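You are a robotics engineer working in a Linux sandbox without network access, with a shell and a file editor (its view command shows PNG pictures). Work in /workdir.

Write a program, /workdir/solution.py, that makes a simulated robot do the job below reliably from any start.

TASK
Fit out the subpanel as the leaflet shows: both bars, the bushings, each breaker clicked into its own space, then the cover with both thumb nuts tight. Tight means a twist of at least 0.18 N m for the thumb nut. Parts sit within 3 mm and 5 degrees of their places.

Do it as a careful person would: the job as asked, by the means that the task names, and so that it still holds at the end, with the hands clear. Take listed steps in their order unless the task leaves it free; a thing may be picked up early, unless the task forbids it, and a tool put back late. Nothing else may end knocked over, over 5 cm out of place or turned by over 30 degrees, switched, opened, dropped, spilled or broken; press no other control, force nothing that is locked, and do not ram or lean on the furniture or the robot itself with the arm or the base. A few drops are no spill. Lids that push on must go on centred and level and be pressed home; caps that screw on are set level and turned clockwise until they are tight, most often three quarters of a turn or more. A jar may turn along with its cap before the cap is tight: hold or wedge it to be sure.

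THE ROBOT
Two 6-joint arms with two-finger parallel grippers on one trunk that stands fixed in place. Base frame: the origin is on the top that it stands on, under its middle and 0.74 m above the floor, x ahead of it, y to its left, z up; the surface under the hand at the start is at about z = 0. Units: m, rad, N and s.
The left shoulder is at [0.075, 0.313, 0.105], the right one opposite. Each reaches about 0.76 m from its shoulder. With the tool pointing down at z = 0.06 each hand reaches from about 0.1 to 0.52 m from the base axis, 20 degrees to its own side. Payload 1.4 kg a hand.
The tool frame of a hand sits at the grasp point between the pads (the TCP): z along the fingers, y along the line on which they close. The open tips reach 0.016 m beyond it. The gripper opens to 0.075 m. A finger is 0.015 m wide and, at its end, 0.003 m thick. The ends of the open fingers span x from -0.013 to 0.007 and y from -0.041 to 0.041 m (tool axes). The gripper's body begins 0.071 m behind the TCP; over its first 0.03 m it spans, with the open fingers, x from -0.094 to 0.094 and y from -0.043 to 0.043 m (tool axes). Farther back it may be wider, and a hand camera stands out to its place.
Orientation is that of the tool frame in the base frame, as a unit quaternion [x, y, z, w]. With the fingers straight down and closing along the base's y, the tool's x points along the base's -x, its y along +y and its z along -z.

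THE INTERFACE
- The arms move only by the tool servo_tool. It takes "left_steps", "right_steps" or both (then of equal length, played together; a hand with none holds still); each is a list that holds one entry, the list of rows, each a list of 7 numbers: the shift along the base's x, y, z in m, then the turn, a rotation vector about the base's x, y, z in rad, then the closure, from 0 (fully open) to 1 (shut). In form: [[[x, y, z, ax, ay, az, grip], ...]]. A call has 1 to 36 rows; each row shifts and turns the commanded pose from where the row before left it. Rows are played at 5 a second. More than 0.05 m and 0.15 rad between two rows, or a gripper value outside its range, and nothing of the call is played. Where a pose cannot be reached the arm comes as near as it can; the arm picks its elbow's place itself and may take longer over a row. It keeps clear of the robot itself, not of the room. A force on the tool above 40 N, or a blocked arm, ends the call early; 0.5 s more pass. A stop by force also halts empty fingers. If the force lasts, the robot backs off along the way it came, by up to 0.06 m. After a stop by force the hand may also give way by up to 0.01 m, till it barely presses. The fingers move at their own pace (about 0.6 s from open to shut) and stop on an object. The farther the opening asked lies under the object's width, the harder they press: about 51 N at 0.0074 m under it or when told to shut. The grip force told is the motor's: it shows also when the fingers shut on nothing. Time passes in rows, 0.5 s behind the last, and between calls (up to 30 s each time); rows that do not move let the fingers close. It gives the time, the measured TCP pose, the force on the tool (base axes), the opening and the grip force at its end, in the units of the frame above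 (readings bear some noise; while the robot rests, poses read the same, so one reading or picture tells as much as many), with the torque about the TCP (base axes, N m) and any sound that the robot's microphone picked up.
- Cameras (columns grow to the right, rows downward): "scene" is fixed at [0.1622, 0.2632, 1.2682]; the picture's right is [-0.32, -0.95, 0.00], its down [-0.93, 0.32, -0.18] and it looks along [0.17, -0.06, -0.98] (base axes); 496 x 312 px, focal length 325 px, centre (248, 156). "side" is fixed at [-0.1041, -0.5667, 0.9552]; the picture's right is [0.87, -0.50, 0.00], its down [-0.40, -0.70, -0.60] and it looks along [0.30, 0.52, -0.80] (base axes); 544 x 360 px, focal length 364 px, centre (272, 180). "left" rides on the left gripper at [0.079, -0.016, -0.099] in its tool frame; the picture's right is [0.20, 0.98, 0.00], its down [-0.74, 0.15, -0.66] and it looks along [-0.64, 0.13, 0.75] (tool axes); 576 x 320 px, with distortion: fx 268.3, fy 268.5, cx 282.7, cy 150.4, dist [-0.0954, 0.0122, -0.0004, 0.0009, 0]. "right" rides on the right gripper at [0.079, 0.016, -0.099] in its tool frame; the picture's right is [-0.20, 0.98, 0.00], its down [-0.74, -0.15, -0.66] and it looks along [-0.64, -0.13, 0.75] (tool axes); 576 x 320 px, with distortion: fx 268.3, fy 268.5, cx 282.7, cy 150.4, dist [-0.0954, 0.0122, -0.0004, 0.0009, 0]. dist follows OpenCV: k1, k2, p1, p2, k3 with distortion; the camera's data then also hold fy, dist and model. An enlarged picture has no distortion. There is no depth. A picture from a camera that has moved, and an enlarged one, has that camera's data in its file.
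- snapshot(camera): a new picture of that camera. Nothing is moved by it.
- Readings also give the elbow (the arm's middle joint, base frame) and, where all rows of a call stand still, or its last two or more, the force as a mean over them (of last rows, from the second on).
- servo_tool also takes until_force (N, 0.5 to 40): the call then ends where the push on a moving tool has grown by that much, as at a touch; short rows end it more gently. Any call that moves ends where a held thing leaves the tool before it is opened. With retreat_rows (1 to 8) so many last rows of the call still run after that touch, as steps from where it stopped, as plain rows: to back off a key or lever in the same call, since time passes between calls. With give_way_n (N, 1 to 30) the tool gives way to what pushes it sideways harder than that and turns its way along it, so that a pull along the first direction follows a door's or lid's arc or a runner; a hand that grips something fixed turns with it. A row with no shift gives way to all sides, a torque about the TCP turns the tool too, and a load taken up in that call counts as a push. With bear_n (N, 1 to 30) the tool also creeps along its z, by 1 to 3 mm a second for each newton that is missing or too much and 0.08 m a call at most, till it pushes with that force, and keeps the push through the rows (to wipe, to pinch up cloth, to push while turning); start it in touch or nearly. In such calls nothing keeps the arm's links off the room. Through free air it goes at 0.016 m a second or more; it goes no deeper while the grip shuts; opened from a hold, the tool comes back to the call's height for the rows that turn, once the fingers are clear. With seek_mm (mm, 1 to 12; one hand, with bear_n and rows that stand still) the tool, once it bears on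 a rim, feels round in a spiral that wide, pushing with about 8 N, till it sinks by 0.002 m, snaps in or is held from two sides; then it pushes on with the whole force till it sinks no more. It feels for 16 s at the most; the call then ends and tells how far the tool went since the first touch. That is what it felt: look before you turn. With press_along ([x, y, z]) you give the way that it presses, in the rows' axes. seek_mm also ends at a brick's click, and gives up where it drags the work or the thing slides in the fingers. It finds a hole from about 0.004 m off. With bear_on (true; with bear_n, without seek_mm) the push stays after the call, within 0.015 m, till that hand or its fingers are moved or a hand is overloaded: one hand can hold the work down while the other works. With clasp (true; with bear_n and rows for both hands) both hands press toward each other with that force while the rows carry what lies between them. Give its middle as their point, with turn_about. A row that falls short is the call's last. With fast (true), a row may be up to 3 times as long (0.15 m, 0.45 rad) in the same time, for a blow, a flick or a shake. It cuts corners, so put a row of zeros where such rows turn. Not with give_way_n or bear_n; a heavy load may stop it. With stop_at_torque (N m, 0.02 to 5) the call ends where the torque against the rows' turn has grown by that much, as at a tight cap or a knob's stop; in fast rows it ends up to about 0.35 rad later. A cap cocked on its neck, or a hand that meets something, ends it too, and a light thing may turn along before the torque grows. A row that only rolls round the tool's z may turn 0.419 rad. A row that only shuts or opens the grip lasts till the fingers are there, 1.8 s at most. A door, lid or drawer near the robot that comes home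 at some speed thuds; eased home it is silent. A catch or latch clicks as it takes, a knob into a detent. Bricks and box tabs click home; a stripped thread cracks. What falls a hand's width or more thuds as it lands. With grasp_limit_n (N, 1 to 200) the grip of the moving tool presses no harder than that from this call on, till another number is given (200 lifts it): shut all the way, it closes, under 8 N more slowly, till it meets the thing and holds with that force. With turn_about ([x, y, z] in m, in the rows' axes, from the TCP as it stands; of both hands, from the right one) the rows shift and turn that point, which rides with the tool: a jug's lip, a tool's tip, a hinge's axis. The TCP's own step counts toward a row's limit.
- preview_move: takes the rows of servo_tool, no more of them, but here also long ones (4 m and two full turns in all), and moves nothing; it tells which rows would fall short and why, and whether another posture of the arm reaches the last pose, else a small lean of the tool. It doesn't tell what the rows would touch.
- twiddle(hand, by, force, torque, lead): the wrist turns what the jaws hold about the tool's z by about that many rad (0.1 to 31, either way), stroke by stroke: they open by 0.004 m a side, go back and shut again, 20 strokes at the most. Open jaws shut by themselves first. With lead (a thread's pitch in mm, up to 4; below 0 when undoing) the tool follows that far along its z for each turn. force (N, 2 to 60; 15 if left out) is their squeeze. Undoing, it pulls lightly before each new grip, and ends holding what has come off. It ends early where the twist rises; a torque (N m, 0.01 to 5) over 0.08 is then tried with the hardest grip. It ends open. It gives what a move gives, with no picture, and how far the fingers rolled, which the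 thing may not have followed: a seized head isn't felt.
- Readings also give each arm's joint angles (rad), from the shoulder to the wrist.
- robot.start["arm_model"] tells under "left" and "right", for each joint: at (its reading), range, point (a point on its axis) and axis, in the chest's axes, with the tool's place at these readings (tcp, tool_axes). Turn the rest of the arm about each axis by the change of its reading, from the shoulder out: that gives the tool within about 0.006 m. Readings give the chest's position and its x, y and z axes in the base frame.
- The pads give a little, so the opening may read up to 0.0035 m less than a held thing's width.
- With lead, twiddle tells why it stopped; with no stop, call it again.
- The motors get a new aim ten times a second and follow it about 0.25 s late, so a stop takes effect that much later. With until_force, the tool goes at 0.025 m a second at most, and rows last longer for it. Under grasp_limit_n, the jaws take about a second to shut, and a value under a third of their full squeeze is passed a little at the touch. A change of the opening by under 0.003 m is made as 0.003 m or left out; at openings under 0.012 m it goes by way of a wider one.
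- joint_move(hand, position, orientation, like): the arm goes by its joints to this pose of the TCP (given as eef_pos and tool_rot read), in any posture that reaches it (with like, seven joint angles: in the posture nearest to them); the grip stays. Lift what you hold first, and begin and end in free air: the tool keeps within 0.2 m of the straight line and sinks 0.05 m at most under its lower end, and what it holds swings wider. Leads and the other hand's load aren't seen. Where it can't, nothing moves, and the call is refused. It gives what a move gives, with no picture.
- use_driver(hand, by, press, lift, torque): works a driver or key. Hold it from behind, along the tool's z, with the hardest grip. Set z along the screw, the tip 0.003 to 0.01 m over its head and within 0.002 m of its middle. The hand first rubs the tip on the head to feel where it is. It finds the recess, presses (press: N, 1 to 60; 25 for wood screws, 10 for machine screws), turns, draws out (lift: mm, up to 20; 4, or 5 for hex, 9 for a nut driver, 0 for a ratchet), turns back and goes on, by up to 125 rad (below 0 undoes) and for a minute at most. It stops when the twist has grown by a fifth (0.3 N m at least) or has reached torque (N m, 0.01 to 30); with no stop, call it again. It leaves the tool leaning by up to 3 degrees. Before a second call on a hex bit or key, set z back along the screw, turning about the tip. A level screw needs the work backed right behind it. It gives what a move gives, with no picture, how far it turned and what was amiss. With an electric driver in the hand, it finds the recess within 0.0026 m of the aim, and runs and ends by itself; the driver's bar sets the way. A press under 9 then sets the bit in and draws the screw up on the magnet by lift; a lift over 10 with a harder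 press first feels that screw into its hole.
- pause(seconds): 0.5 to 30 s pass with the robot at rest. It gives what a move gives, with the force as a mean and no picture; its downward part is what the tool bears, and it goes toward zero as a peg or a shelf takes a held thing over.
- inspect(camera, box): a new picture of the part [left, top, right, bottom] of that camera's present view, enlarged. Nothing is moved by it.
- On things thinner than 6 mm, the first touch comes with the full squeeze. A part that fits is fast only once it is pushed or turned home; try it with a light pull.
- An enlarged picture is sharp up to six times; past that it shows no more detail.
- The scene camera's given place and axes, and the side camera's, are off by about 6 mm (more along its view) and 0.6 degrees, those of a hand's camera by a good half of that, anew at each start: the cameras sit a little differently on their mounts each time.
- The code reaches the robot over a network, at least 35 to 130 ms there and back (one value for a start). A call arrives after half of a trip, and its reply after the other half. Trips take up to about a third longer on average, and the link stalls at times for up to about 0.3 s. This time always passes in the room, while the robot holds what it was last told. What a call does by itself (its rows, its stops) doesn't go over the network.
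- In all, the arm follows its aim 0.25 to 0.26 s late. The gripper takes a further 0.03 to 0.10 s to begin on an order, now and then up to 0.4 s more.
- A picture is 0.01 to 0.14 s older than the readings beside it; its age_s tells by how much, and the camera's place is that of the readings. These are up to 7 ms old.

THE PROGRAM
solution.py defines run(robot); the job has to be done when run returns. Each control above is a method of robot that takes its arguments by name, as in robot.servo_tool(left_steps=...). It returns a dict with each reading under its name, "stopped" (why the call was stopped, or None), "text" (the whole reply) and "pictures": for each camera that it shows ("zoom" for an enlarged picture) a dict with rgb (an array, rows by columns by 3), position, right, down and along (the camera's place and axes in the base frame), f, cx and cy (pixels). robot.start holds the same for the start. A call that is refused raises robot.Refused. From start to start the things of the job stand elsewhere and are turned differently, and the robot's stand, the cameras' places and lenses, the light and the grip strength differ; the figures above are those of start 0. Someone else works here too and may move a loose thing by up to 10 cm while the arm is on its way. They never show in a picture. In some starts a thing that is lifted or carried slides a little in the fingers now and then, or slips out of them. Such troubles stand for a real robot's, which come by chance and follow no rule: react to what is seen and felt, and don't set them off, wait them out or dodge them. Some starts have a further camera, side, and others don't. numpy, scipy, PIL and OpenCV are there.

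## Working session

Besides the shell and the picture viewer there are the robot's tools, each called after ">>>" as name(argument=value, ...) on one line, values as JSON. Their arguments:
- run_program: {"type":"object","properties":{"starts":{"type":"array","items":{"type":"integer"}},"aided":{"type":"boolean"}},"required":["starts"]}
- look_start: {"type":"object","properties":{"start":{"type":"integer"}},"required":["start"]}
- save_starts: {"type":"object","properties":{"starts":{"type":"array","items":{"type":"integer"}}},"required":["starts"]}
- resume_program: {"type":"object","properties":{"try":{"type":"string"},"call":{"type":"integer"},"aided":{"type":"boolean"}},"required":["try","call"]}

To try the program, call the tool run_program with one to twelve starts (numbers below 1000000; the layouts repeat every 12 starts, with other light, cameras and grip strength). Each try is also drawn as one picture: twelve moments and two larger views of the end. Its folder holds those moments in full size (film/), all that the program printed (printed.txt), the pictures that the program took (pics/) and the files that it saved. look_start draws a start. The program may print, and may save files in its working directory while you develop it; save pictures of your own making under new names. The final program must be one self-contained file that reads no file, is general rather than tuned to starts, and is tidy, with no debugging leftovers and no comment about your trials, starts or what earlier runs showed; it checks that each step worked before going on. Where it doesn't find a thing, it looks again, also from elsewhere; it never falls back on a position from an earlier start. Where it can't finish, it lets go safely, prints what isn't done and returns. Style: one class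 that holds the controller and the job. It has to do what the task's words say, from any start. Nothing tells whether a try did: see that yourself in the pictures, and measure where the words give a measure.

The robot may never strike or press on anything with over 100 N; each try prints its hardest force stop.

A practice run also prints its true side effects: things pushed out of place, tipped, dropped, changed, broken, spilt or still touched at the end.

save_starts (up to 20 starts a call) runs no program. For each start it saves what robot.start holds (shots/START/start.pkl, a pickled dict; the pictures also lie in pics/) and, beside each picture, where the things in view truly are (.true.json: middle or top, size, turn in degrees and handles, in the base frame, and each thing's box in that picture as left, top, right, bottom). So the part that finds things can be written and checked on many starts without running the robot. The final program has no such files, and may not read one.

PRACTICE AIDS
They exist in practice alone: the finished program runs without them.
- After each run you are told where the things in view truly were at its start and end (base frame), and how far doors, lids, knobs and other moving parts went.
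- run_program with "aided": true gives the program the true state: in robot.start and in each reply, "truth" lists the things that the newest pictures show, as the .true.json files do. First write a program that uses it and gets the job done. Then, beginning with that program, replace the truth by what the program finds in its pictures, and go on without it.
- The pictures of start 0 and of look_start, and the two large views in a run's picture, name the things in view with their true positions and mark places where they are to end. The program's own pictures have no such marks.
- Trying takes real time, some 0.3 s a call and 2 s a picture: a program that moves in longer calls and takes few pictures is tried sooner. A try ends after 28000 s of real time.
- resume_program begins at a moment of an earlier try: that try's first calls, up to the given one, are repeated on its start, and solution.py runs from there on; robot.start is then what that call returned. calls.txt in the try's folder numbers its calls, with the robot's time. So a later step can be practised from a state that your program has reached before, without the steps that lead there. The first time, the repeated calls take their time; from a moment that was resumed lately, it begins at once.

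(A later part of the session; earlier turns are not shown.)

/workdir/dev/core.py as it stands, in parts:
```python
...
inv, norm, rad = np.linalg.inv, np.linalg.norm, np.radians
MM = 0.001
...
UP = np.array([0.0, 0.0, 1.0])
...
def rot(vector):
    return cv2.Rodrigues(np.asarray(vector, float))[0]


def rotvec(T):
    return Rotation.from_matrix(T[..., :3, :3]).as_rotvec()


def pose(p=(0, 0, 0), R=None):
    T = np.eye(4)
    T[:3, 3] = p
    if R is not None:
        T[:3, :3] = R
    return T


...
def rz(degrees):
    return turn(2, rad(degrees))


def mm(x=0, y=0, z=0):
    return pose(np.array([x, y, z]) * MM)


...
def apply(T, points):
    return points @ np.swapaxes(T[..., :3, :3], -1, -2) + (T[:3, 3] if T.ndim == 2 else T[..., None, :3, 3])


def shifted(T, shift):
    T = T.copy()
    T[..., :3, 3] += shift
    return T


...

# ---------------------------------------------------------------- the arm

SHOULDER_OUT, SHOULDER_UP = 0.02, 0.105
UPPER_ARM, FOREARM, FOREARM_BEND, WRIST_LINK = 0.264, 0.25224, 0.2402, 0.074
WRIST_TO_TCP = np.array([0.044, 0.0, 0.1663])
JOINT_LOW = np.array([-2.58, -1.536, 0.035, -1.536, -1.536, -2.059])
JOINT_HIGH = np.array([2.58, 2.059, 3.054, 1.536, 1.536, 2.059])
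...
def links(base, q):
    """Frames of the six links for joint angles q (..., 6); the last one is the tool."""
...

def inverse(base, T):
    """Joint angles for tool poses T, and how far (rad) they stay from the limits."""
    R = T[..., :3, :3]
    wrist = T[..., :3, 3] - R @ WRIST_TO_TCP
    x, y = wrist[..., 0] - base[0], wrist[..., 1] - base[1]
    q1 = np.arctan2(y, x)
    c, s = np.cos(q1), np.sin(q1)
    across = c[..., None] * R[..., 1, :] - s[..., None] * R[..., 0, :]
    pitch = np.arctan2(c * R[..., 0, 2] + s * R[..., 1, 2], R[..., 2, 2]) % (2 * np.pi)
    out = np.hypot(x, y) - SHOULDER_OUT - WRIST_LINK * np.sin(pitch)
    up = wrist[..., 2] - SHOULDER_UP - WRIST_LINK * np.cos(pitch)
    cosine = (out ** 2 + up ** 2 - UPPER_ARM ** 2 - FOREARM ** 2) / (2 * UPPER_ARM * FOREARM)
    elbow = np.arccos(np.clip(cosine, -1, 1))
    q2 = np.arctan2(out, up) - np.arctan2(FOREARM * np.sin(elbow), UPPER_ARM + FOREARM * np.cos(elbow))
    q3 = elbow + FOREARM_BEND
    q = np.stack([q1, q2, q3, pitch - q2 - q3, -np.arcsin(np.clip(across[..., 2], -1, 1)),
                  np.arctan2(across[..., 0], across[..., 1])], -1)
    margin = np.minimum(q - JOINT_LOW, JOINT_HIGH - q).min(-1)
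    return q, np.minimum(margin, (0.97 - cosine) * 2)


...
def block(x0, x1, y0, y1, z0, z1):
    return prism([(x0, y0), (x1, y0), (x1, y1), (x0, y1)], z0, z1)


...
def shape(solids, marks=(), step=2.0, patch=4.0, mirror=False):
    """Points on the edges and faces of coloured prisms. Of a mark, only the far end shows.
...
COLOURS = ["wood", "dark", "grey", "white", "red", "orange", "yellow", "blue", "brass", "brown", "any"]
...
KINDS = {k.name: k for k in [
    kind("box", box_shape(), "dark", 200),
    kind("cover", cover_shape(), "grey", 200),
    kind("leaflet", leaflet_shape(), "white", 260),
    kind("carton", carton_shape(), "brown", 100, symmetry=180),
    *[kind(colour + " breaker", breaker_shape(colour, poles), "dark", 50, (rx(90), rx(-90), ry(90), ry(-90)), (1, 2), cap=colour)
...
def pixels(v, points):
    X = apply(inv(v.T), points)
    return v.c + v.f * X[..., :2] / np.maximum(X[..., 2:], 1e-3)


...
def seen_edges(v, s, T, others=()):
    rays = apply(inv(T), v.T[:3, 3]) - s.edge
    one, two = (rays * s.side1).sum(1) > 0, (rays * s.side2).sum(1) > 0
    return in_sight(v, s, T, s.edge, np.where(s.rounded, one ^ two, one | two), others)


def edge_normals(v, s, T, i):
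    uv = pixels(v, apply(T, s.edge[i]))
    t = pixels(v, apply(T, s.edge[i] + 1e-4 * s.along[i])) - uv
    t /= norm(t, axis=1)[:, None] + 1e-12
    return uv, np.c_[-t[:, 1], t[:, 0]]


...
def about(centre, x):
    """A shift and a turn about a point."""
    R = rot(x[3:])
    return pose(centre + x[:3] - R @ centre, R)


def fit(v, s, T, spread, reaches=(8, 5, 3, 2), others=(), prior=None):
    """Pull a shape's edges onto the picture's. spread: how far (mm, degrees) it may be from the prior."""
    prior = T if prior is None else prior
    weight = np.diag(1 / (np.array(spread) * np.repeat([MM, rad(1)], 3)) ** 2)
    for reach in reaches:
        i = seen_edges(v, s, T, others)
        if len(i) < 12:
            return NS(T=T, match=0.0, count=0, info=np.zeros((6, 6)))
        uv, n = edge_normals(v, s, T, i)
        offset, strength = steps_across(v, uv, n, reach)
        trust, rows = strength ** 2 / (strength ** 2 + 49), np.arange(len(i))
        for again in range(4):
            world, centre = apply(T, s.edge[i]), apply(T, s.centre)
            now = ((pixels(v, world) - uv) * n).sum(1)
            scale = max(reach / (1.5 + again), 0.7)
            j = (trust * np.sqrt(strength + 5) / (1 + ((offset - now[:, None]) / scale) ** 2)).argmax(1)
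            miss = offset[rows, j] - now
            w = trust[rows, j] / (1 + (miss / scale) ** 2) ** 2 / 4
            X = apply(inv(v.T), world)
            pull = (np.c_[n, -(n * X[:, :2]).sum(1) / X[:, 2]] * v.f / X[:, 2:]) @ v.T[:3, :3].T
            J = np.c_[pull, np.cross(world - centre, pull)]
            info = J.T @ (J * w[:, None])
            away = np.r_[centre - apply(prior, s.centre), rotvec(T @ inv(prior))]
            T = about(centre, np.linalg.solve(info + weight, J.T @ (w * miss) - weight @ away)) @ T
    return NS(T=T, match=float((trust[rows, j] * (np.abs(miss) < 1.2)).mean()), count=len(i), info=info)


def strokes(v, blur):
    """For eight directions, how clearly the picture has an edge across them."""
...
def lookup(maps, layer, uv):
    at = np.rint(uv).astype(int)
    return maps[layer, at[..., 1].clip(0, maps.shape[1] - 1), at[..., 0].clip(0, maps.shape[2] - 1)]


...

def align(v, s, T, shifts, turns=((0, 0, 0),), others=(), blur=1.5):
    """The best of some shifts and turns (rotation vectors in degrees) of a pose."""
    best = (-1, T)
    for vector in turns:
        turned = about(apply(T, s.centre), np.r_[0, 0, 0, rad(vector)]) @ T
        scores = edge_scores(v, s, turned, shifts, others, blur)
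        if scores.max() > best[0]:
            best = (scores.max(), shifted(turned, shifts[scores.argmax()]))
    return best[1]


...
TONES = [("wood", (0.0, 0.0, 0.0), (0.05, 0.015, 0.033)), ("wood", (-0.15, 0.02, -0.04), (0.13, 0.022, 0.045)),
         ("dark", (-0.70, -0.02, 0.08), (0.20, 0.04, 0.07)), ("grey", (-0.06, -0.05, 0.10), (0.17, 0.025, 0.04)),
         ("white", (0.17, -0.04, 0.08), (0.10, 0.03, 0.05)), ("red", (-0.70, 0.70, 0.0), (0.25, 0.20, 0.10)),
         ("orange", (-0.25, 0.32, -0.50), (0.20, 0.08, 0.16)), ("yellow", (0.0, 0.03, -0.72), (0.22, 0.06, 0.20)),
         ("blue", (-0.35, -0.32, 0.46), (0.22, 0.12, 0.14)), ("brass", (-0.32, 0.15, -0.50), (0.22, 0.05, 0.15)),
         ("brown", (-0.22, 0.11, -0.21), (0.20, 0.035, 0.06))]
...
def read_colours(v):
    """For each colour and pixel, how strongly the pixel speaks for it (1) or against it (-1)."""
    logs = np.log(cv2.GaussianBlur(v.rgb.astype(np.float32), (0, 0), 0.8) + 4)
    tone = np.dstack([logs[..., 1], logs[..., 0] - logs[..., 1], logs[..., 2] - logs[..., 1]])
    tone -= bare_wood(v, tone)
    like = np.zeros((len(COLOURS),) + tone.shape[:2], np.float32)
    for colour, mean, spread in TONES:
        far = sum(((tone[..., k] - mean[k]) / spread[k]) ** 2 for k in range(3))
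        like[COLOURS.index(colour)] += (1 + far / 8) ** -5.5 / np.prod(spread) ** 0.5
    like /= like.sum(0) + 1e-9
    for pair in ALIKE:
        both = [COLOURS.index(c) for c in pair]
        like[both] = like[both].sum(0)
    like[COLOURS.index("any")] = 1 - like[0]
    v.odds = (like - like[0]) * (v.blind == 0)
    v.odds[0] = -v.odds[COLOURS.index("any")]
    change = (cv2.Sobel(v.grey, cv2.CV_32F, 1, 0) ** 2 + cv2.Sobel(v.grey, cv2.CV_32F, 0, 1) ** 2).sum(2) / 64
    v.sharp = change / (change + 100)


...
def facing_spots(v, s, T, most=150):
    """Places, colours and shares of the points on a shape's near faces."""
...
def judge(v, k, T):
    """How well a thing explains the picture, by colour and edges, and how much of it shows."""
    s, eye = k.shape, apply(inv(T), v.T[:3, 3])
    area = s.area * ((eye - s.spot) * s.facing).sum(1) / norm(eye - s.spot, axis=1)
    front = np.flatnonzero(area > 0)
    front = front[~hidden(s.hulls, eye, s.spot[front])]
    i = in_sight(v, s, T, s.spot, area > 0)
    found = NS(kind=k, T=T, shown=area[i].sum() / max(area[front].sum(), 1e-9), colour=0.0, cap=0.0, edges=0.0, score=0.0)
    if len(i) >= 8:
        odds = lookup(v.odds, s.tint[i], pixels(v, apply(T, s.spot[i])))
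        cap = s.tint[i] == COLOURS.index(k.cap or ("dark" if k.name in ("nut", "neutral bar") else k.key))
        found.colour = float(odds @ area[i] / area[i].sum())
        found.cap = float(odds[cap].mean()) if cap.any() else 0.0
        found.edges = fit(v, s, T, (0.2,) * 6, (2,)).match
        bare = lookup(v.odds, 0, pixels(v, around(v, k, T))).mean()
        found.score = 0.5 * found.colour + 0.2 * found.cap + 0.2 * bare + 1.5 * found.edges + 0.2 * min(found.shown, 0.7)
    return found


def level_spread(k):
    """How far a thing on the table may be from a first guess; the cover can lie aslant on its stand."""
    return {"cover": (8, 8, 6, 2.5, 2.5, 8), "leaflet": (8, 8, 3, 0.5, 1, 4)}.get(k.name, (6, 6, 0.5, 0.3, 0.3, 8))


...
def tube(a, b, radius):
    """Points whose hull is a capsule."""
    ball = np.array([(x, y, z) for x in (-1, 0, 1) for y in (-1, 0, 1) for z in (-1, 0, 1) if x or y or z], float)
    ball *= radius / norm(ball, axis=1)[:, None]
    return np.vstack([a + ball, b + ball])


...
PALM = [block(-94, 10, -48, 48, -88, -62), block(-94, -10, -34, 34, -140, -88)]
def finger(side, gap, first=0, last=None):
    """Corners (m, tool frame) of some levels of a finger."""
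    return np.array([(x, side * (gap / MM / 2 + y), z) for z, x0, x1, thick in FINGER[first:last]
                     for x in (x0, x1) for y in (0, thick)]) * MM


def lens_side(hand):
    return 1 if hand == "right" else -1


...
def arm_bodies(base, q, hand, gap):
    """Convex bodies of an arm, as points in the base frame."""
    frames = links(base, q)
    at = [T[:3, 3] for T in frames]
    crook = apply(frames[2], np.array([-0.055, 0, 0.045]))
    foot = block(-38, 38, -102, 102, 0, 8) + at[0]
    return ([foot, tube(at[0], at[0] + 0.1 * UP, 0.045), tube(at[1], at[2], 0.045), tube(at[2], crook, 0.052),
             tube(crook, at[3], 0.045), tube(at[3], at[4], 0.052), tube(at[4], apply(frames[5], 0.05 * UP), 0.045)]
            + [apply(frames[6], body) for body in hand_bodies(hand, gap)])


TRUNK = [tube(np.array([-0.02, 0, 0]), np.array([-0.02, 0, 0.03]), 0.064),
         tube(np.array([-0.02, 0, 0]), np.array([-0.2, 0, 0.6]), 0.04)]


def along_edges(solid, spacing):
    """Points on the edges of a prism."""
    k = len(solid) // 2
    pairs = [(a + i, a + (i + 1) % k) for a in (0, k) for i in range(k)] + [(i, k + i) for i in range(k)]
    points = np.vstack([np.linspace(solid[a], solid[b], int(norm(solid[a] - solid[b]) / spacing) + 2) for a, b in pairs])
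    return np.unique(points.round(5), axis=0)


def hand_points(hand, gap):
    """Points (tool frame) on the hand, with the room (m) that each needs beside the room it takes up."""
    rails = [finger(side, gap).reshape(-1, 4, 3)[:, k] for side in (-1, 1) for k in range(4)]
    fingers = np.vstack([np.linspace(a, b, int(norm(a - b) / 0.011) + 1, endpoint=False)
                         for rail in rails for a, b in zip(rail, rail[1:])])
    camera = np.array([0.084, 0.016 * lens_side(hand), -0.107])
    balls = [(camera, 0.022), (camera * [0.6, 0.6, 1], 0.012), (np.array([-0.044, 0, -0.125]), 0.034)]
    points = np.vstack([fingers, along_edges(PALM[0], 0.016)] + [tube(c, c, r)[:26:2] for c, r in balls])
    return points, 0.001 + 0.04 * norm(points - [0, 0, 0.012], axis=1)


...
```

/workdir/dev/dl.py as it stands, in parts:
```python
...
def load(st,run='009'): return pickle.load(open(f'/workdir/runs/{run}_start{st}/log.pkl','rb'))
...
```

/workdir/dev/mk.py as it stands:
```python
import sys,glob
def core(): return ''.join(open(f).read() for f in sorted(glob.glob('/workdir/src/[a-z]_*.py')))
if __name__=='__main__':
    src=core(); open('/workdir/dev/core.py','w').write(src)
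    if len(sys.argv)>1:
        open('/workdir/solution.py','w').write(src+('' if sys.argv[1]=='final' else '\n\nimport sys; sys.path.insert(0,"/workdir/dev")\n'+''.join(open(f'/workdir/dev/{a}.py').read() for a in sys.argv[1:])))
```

View /workdir/v/a.png

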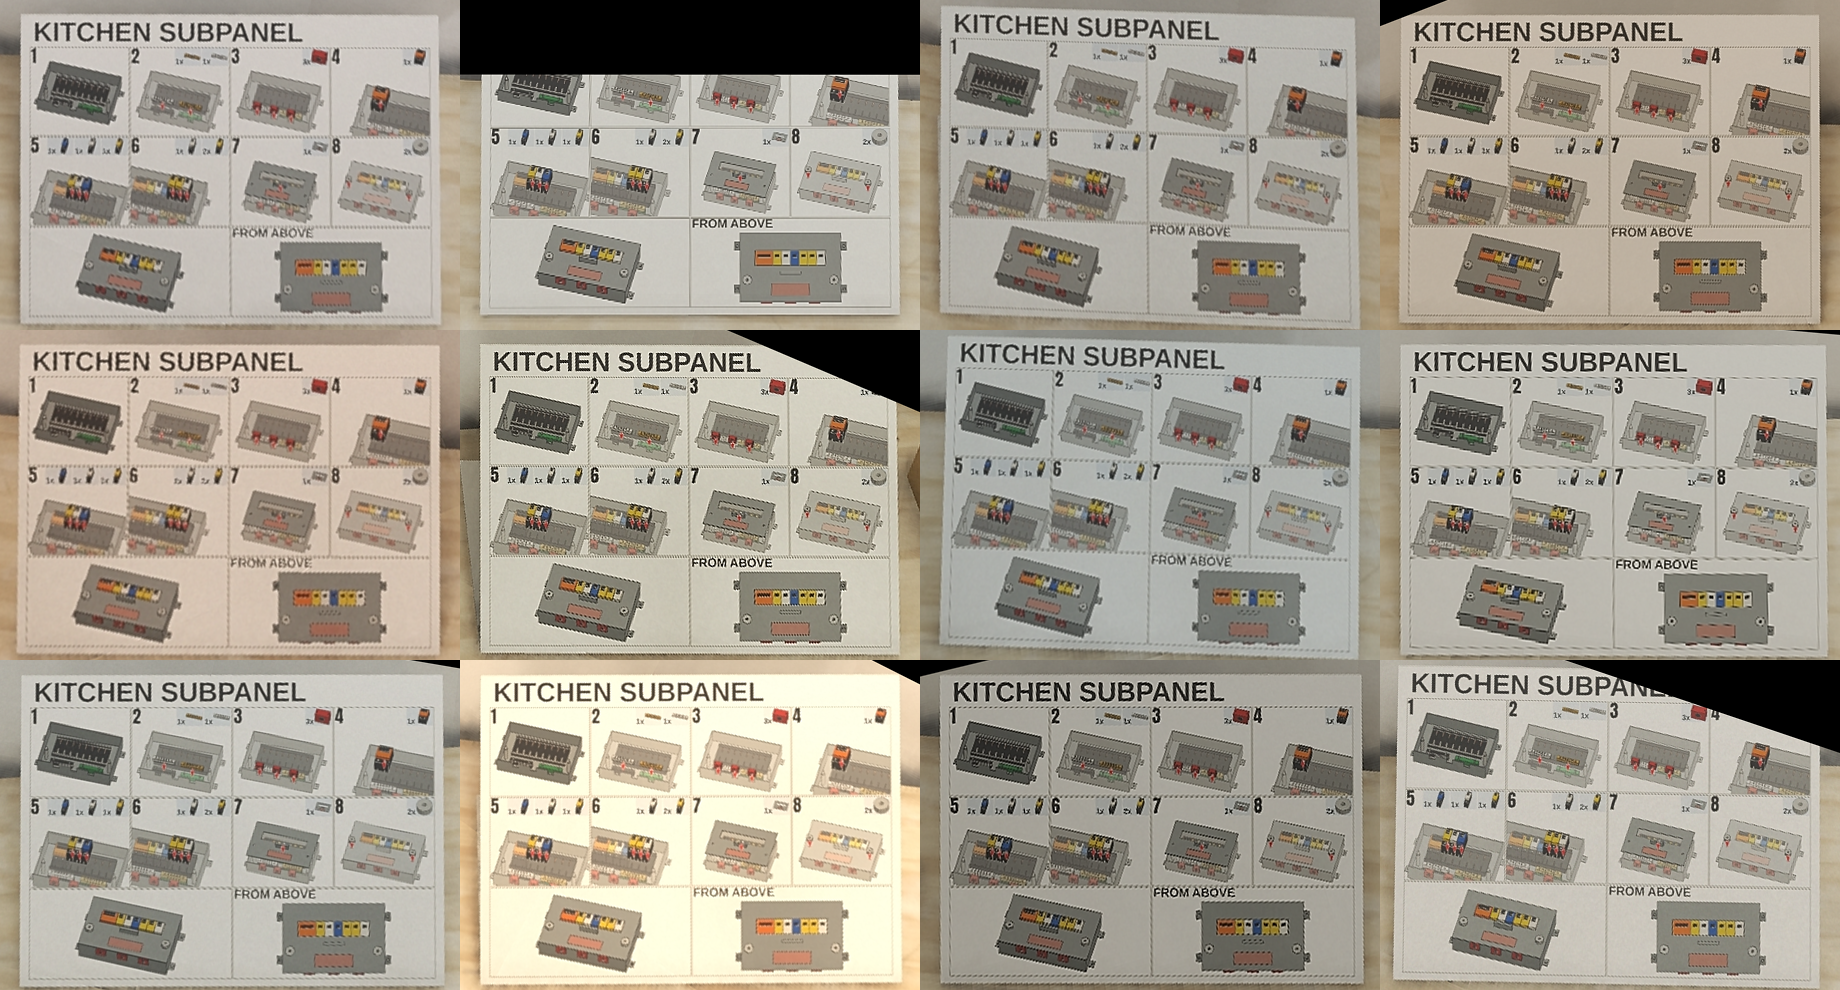

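```bash
cd /workdir; python3 - <<'E'
import re
def sub(f,a,b,n=1):
    s=open(f).read(); assert s.count(a)>=1,(f,a); open(f,'w').write(s.replace(a,b) if n==0 else s.replace(a,b,n))
A='src/a_base.py'
sub(A,'''def inverse(base, T):
    """Joint angles for tool poses T, and how far (rad) they stay from the limits."""''','''def inverse(base, T, offsets=0):
    """Joint angles for tool poses T, and how far (rad) they stay from the limits."""''')
sub(A,"margin = np.minimum(q - JOINT_LOW, JOINT_HIGH - q).min(-1)","margin = np.minimum(q - offsets - JOINT_LOW, JOINT_HIGH - q + offsets).min(-1)")
sub(A,'''

# ---------------------------------------------------------------- the arm
''','''

def between(A, B, share):
    return pose(A[:3, 3] + share * (B[:3, 3] - A[:3, 3]), rot(share * rotvec(B @ inv(A))) @ A[:3, :3])


def spread(*sizes):
    """A covariance of poses from three shifts (mm) and three turns (degrees)."""
    return np.diag(np.array(sizes) * np.repeat([MM, rad(1)], 3)) ** 2


# ---------------------------------------------------------------- the arm
''')
open(A,'a').write('''

# What is learnt about an arm: its joints' offsets and give, the camera's seat, the error that is left, the load.
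OFFSETS, GIVE, MOUNT, LOCAL, LOAD = slice(0, 6), slice(6, 10), slice(10, 16), slice(16, 22), 22
LOCAL_SPREAD = spread(0.6, 0.6, 0.6, 0.25, 0.25, 0.25)
ARM_GUESS = np.r_[np.zeros(6), rad([0.11, 0.3, 0.8, 0.4]), np.zeros(13)]
ARM_DOUBT = np.diag(np.r_[rad([1.6] * 6 + [0.08, 0.12, 0.3, 0.2]) ** 2, np.diag(spread(2.5, 2.5, 2.5, 0.3, 0.3, 0.3)),
                          np.diag(LOCAL_SPREAD), 0])


def bend(base, q, learnt):
    """How far (rad) the joints truly stand from their readings."""
    frames = links(base, q)
    at = [T[:3, 3] for T in frames]
    masses = [(1, (at[1] + at[2]) / 2, 1.2), (2, (at[2] + at[3]) / 2, 1.0), (3, at[4], 0.5),
              (4, at[5] + 0.066 * frames[5][:3, 2], 0.9), (4, at[6], learnt[LOAD])]
    torques = []
    for joint, axis in ((1, 1), (2, 1), (3, 1), (4, 0)):
        x, y, _ = sum(mass * (centre - at[joint]) for link, centre, mass in masses if link >= joint)
        torques.append(9.8 * (x * frames[joint][1, axis] - y * frames[joint][0, axis]))
    return learnt[OFFSETS] + np.r_[0, learnt[GIVE] * torques, 0]
''')
C='src/c_view.py'
s=open(C).read()
s=s.replace('''def fit(v, s, T, spread, reaches=(8, 5, 3, 2), others=(), prior=None):
    """Pull a shape's edges onto the picture's. spread: how far (mm, degrees) it may be from the prior."""
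    prior = T if prior is None else prior
    weight = np.diag(1 / (np.array(spread) * np.repeat([MM, rad(1)], 3)) ** 2)
''','''def apart(s, T, old):
    """The shift and the turn about its middle that bring a shape from an old pose to T."""
    return np.r_[apply(T, s.centre) - apply(old, s.centre), rotvec(T @ inv(old))]


def pixel_rates(v, points, centre):
    """How the pixels of points move (n, 2, 6) with a shift and a turn about a centre."""
    X = apply(inv(v.T), points)
    pull = (np.eye(2, 3) - X[:, :2, None] / X[:, 2:, None] * UP) * v.f / X[:, 2:, None] @ v.T[:3, :3].T
    return np.concatenate([pull, np.cross((points - centre)[:, None], pull)], -1)


def fit(v, s, T, doubt, reaches=(8, 5, 3, 2), others=(), prior=None):
    """Pull a shape's edges onto the picture's. doubt: the covariance of how far it may be from the prior."""
    prior, weight = T if prior is None else prior, inv(doubt)
''')
s=s.replace('''            X = apply(inv(v.T), world)
            pull = (np.c_[n, -(n * X[:, :2]).sum(1) / X[:, 2]] * v.f / X[:, 2:]) @ v.T[:3, :3].T
            J = np.c_[pull, np.cross(world - centre, pull)]
            info = J.T @ (J * w[:, None])
            away = np.r_[centre - apply(prior, s.centre), rotvec(T @ inv(prior))]
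            T = about(centre, np.linalg.solve(info + weight, J.T @ (w * miss) - weight @ away)) @ T
''','''            J = (n[:, :, None] * pixel_rates(v, world, centre)).sum(1)
            info = J.T @ (J * w[:, None])
            T = about(centre, np.linalg.solve(info + weight, J.T @ (w * miss) - weight @ apart(s, T, prior))) @ T
''')
s=s[:s.index('def align(')].rstrip('\n')+'\n'
open(C,'w').write(s)
D='src/d_find.py'
sub(D,"fit(v, s, T, (0.2,) * 6, (2,))","fit(v, s, T, spread(*[0.2] * 6), (2,))")
sub(D,'''return {"cover": (8, 8, 6, 2.5, 2.5, 8), "leaflet": (8, 8, 3, 0.5, 1, 4)}.get(k.name, (6, 6, 0.5, 0.3, 0.3, 8))''','''return spread(*{"cover": (8, 8, 6, 2.5, 2.5, 8), "leaflet": (8, 8, 3, 0.5, 1, 4)}.get(k.name, (6, 6, 0.5, 0.3, 0.3, 8)))''')
sub(D,"for colour, mean, spread in TONES:\n        far = sum(((tone[..., k] - mean[k]) / spread[k]) ** 2 for k in range(3))\n        like[COLOURS.index(colour)] += (1 + far / 8) ** -5.5 / np.prod(spread) ** 0.5","for colour, mean, width in TONES:\n        far = sum(((tone[..., k] - mean[k]) / width[k]) ** 2 for k in range(3))\n        like[COLOURS.index(colour)] += (1 + far / 8) ** -5.5 / np.prod(width) ** 0.5")
open(D,'a').write('''

def track(v, k, T, doubt, others=()):
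    """The best fit of a thing that is expected at T, give or take a covariance."""
    s, rng, starts = k.shape, np.random.default_rng(0), [T]
    i = seen_edges(v, s, T, others)
    if len(i) < 12:
        return fit(v, s, T, doubt, (2,), others)
    i = i[::max(1, len(i) // 120)]
    centre, root = apply(T, s.centre), np.linalg.cholesky(doubt)
    uv, n = edge_normals(v, s, T, i)
    layer = np.round(np.arctan2(n[:, 1], n[:, 0]) * 8 / np.pi).astype(int) % 8
    rates = pixel_rates(v, apply(T, s.edge[i]), centre) @ root
    wander = np.sqrt((rates ** 2).sum((1, 2)).mean())
    if wander > 1.2:
        points, tint, share = facing_spots(v, s, T, 80)
        spots, spot_rates = pixels(v, points), pixel_rates(v, points, centre) @ root
        draws, width = 1.5 * rng.normal(size=(int(min(150 * wander, 3000)), 6)), 1.5
        for blur in [b for b in (6, 3) if b < wander / 2] + [1.5, 1.5]:
            scores = lookup(strokes(v, blur), layer, uv + np.moveaxis(rates @ draws.T, -1, 0)).mean(1) * blur / 1.5
            if v.odds is not None:
                scores += 0.3 * lookup(v.odds, tint, spots + np.moveaxis(spot_rates @ draws.T, -1, 0)) @ share
            best = draws[np.argsort(0.001 * (draws ** 2).sum(1) - scores)[:20]]
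            width *= 0.45
            draws = np.vstack([best, np.repeat(best, 25, 0) + width * rng.normal(size=(500, 6))])
        picked = [np.zeros(6)]
        for draw in best:
            if len(picked) < 3 and all(np.sqrt(((rates @ (draw - old)) ** 2).sum(1).mean()) > 2.5 for old in picked):
                picked.append(draw)
        starts = [about(centre, root @ draw) @ T for draw in picked]
    fits = [fit(v, s, start, 4 * doubt, (5, 3, 2) if wander > 1.2 else (3, 2), others, T) for start in starts]
    for f in fits:
        off = apart(s, f.T, T)
        f.surprise = off @ np.linalg.solve(doubt, off)
    return max(fits, key=lambda f: f.match - 0.002 * f.surprise)
''')
Bf='src/e_body.py'
s=open(Bf).read()
s=s[:s.index('def hand_points(')]+'''def finger_points(gap, spacing):
    rails = [finger(side, gap).reshape(-1, 4, 3) for side in (-1, 1)]
    rails = [r[:, k] for r in rails for k in range(4)] + [r[2:, 1::2].mean(1) for r in rails]
    return np.vstack([np.linspace(a, b, int(norm(a - b) / spacing) + 1, endpoint=False)
                      for rail in rails for a, b in zip(rail, rail[1:])])


def hand_points(hand, gap):
    """Points (tool frame) on the hand, and the room (m) that each needs."""
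    camera = np.array([0.084, 0.016 * lens_side(hand), -0.107])
    balls = [(camera, 0.022), (camera * [0.6, 0.6, 1], 0.012), (np.array([-0.044, 0, -0.125]), 0.034)]
    points = np.vstack([finger_points(gap, 0.011), along_edges(PALM[0], 0.016)] + [tube(c, c, r)[:26:2] for c, r in balls])
    return points, 0.0005 + 0.04 * norm(points - [0, 0, 0.014], axis=1)


def capsules(frames):
    """An arm from its foot to its hand, as ends and radii."""
    at, sideways = [T[..., :3, 3] for T in frames], 0.015 * frames[0][..., :3, 1]
    crook = at[2] + frames[2][..., :3, :3] @ [-0.055, 0, 0.045]
    return [(at[0], at[0] + 0.05 * UP, 0.045), (at[1] - sideways, at[1] + sideways, 0.05), (at[1], at[2], 0.032),
            (at[2], crook, 0.05), (crook, at[3], 0.042), (at[3], at[4], 0.045),
            (at[4], at[5] + 0.05 * frames[5][..., :3, 2], 0.042)]


def from_capsules(points, bodies):
    """Distances of points (..., n, 3) from the nearest of some capsules."""
    out = np.inf
    for a, b, radius in bodies:
        a, b = a[..., None, :], b[..., None, :]
        t = (((points - a) * (b - a)).sum(-1) / ((b - a) ** 2).sum(-1)).clip(0, 1)
        out = np.minimum(out, norm(points - a - t[..., None] * (b - a), axis=-1) - radius)
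    return out


def from_solids(solids, hulls, points, most):
    """Distances of points (n, 3) from the nearest of some convex solids, up to a most for each."""
    out = np.zeros(len(points)) + most
    for solid, hull in zip(solids, hulls):
        i = np.flatnonzero(points[:, 2] < solid[:, 2].max() + out)
        away = norm(np.maximum(np.maximum(solid.min(0) - points[i], points[i] - solid.max(0)), 0), axis=1)
        i, away = i[away < out[i]], away[away < out[i]]
        out[i] = np.minimum(out[i], np.maximum(away, (points[i] @ hull[:, :3].T + hull[:, 3]).max(1)))
    return out


def clearance(obstacles, points, needs, most):
    """For sets of points (sets, n, 3), the least room that is left to shapes at their places."""
    flat, need = points.reshape(-1, 3), np.tile(needs, len(points))
    out = np.full(len(flat), most)
    for s, T, extra in obstacles:
        corners, reach = apply(T, s.corners), out + need + extra
        low, high = corners.min(0), corners.max(0)
        i = np.flatnonzero(flat[:, 2] < high[2] + reach)
        i = i[(np.maximum(low[:2] - flat[i, :2], flat[i, :2] - high[:2]) < reach[i, None]).all(1)]
        if len(i):
            out[i] = from_solids(s.solids, s.hulls, apply(inv(T), flat[i]), reach[i]) - need[i] - extra
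    return out.reshape(points.shape[:2]).min(1)


FOOT = shape([(block(-38, 38, -102, 102, 0, 8), "dark")], step=50, patch=50)
POLE = [(np.array([-0.02, 0, 0]), np.array([-0.02, 0, 0.03]), 0.064), (np.array([-0.02, 0, 0]), np.array([-0.2, 0, 0.6]), 0.04)]
TRUNK = [tube(*capsule) for capsule in POLE]


# ---------------------------------------------------------------- ways to hold things

SPARE = 12 * MM


def grasps_of(s, axis, width, aim, depth, limits, rolls, towards=2, cost=0.0, steepest=-1):
    """Grasps (tool poses in a thing's frame) that close along one of its axes, rolled about that axis.

    Unrolled, the fingers come down the axis named by towards. Their tips lie some depth beyond the aim and
    within the limits (mm). Grasps rolled no more than steepest also serve to fit the thing into its place.
    """
    closing, found = np.eye(3)[axis], []
    tip, opened = np.array([(-7, 0, 16), (5, 0, 16)]) * MM, finger_points(width * MM + SPARE, 2 * MM)
    for roll in rolls:
        for y in (closing, -closing):
            z = rot(closing * rad(roll)) @ -np.eye(3)[towards]
            G = pose(np.zeros(3), np.c_[np.cross(y, z), y, z])
            G = shifted(G, np.array(aim) * MM - apply(G, np.array([-2.5, 0, 16 - depth]) * MM))
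            low, high = np.array(limits[0]) * MM - apply(G, tip).min(0), np.array(limits[1]) * MM - apply(G, tip).max(0)
            G = shifted(G, np.where(low > high, (low + high) / 2, np.clip(0, low, high)))
            for lift in np.arange(0, 4, 0.5):
                if from_solids(s.solids, s.hulls, apply(mm(z=lift) @ G, opened), 0.01).min() > 3.2 * MM:
                    found.append(NS(G=mm(z=lift) @ G, width=width * MM, axis=axis, cost=cost + 0.08 * lift,
                                    fitting=(roll / 50) ** 2 if abs(roll) <= steepest else np.inf))
                    break
    return found


def ways_to_hold(k):
    s, upright, around = k.shape, range(-60, 61, 10), range(-180, 180, 20)
    half = s.corners[:, 1].max() / MM
    if k.family == "breaker":
        sides = [roll for roll in range(-180, 180, 15) if abs(abs(roll) - 90) <= 45]
        return (grasps_of(s, 0, 40, (0, 0, 55), 6, [(0, 3.5 - half, 49.5), (0, half - 3.5, 70)], range(-120, 121, 6), steepest=18)
                + grasps_of(s, 1, 2 * half, (0, 0, 36), 4, [(-34, 0, 3), (34, 0, 44)], range(-120, 121, 20), cost=0.1)
                + [g for x in (-29, 29) for g in grasps_of(s, 2, 46, (x, 0, 23), 6, [(-36, 3.5 - half, 23), (36, half - 3.5, 23)],
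                                                          sides, towards=0, cost=0.5)])
    if k.family == "bar":
        return (grasps_of(s, 1, 14, (0, 0, 7.5), 5, [(-40, 0, 3), (40, 0, 12)], [*upright, 180], steepest=30)
                + grasps_of(s, 2, 15, (0, 0, 7.5), 4, [(-40, -4, 7.5), (40, 4, 7.5)], around, towards=1, cost=0.3))
    if k.family == "bushing":
        return (grasps_of(s, 1, 16, (0, 0, 13), 7, [(-13, 0, 4), (13, 0, 22)], sorted({*upright, *around}), steepest=40)
                + grasps_of(s, 0, 32, (0, 0, 20), 4, [(0, -5, 14), (0, 5, 23)], range(-180, 180, 5), cost=0.3, steepest=50))
    if k.family == "nut":
        one = grasps_of(s, 1, 25, (0, 0, 7.5), 5, [(-9, 0, 3), (9, 0, 12)], [*upright, 180], steepest=0)
        return [NS(**{**vars(g), "G": rz(yaw) @ g.G}) for yaw in range(0, 180, 30) for g in one]
    return grasps_of(s, 0, 8, (-10, 0, 13), 8, [(-10, -25, 5.5), (-10, 25, 20)], upright, steepest=30)


for each in KINDS.values():
    each.grasps = ways_to_hold(each) if each.name not in ("box", "leaflet", "carton") else []
    skin = np.vstack([each.shape.edge, each.shape.spot])
    each.skin = np.vstack([each.shape.corners[::1 + len(each.shape.corners) // 50], skin[::1 + len(skin) // 110]])
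'''
s=s.replace('''TRUNK = [tube(np.array([-0.02, 0, 0]), np.array([-0.02, 0, 0.03]), 0.064),
         tube(np.array([-0.02, 0, 0]), np.array([-0.2, 0, 0.6]), 0.04)]


''','')
s=s.replace('''    foot = block(-38, 38, -102, 102, 0, 8) + at[0]
    return ([foot, tube''','''    return ([FOOT.corners + at[0], tube''')
open(Bf,'w').write(s)
E
python3 dev/mk.py; cd dev; time python3 -c "
from core import *
for k in KINDS.values(): print(k.name,len(k.grasps),sum(np.isfinite(g.fitting) for g in k.grasps),len(k.skin),len(k.shape.edge))
for g in KINDS['blue breaker'].grasps[::6]: print(g.axis,(apply(g.G,np.array([-1,0,16])*MM)/MM).round(1),g.G[:3,2].round(2),g.G[:3,0].round(2),round(g.cost,2))
print(len(hand_points('left',0.03)[0]))
" | head -40; grep -n "blue breaker\|cable bushing" ../runs/009_start0/printed.txt | head -3; tail -5 ../runs/009_start0/calls.txt | cut -c1-250
```

```text
box 0 0 156 4398
cover 20 14 147 1318
leaflet 0 0 115 360
carton 0 0 107 288
orange breaker 76 14 139 1180
yellow breaker 78 14 152 792
blue breaker 78 14 152 792
white breaker 78 14 152 792
bushing 192 60 136 506
ground bar 64 14 148 500
neutral bar 64 14 146 384
nut 168 12 136 165
0 [ 0.  -6.  57.5] [ 0. -1. -0.] [ 0.  0. -1.] 0.16
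0 [ 0.  -5.8 56.7] [ 0.   -0.87 -0.5 ] [ 0.   -0.5   0.87] 0.16
0 [ 0.  -4.3 53.5] [ 0.   -0.67 -0.74] [ 0.   -0.74  0.67] 0.0
0 [ 0.  -3.3 51.9] [ 0.   -0.41 -0.91] [ 0.   -0.91  0.41] 0.0
0 [ 0.  -2.1 50.1] [ 0.   -0.1  -0.99] [ 0.   -0.99  0.1 ] 0.0
0 [ 0.  -0.2 50.7] [ 0.    0.21 -0.98] [ 0.   -0.98 -0.21] 0.0
0 [ 0.   1.7 52.5] [ 0.    0.5  -0.87] [ 0.   -0.87 -0.5 ] 0.0
0 [ 0.   3.5 54. ] [ 0.    0.74 -0.67] [ 0.   -0.67 -0.74] 0.0
0 [ 0.   5.2 55.2] [ 0.    0.95 -0.31] [ 0.   -0.31 -0.95] 0.0
1 [ 4.2  0.  35.2] [0.98 0.   0.17] [ 0.17  0.   -0.98] 0.1
1 [ 1.4  0.  32. ] [ 0.64  0.   -0.77] [-0.77  0.   -0.64] 0.1
1 [-2.8  0.  32.8] [-0.34  0.   -0.94] [-0.94  0.    0.34] 0.1
1 [-4.2  0.  36.8] [-0.98  0.   -0.17] [-0.17  0.    0.98] 0.1
219
27 25.7 s inspect
28 25.8 s inspect
29 25.9 s inspect
30 26.0 s inspect
31 26.1 s inspect
real	0m1.979s
user	0m1.990s
sys	0m0.082s
```

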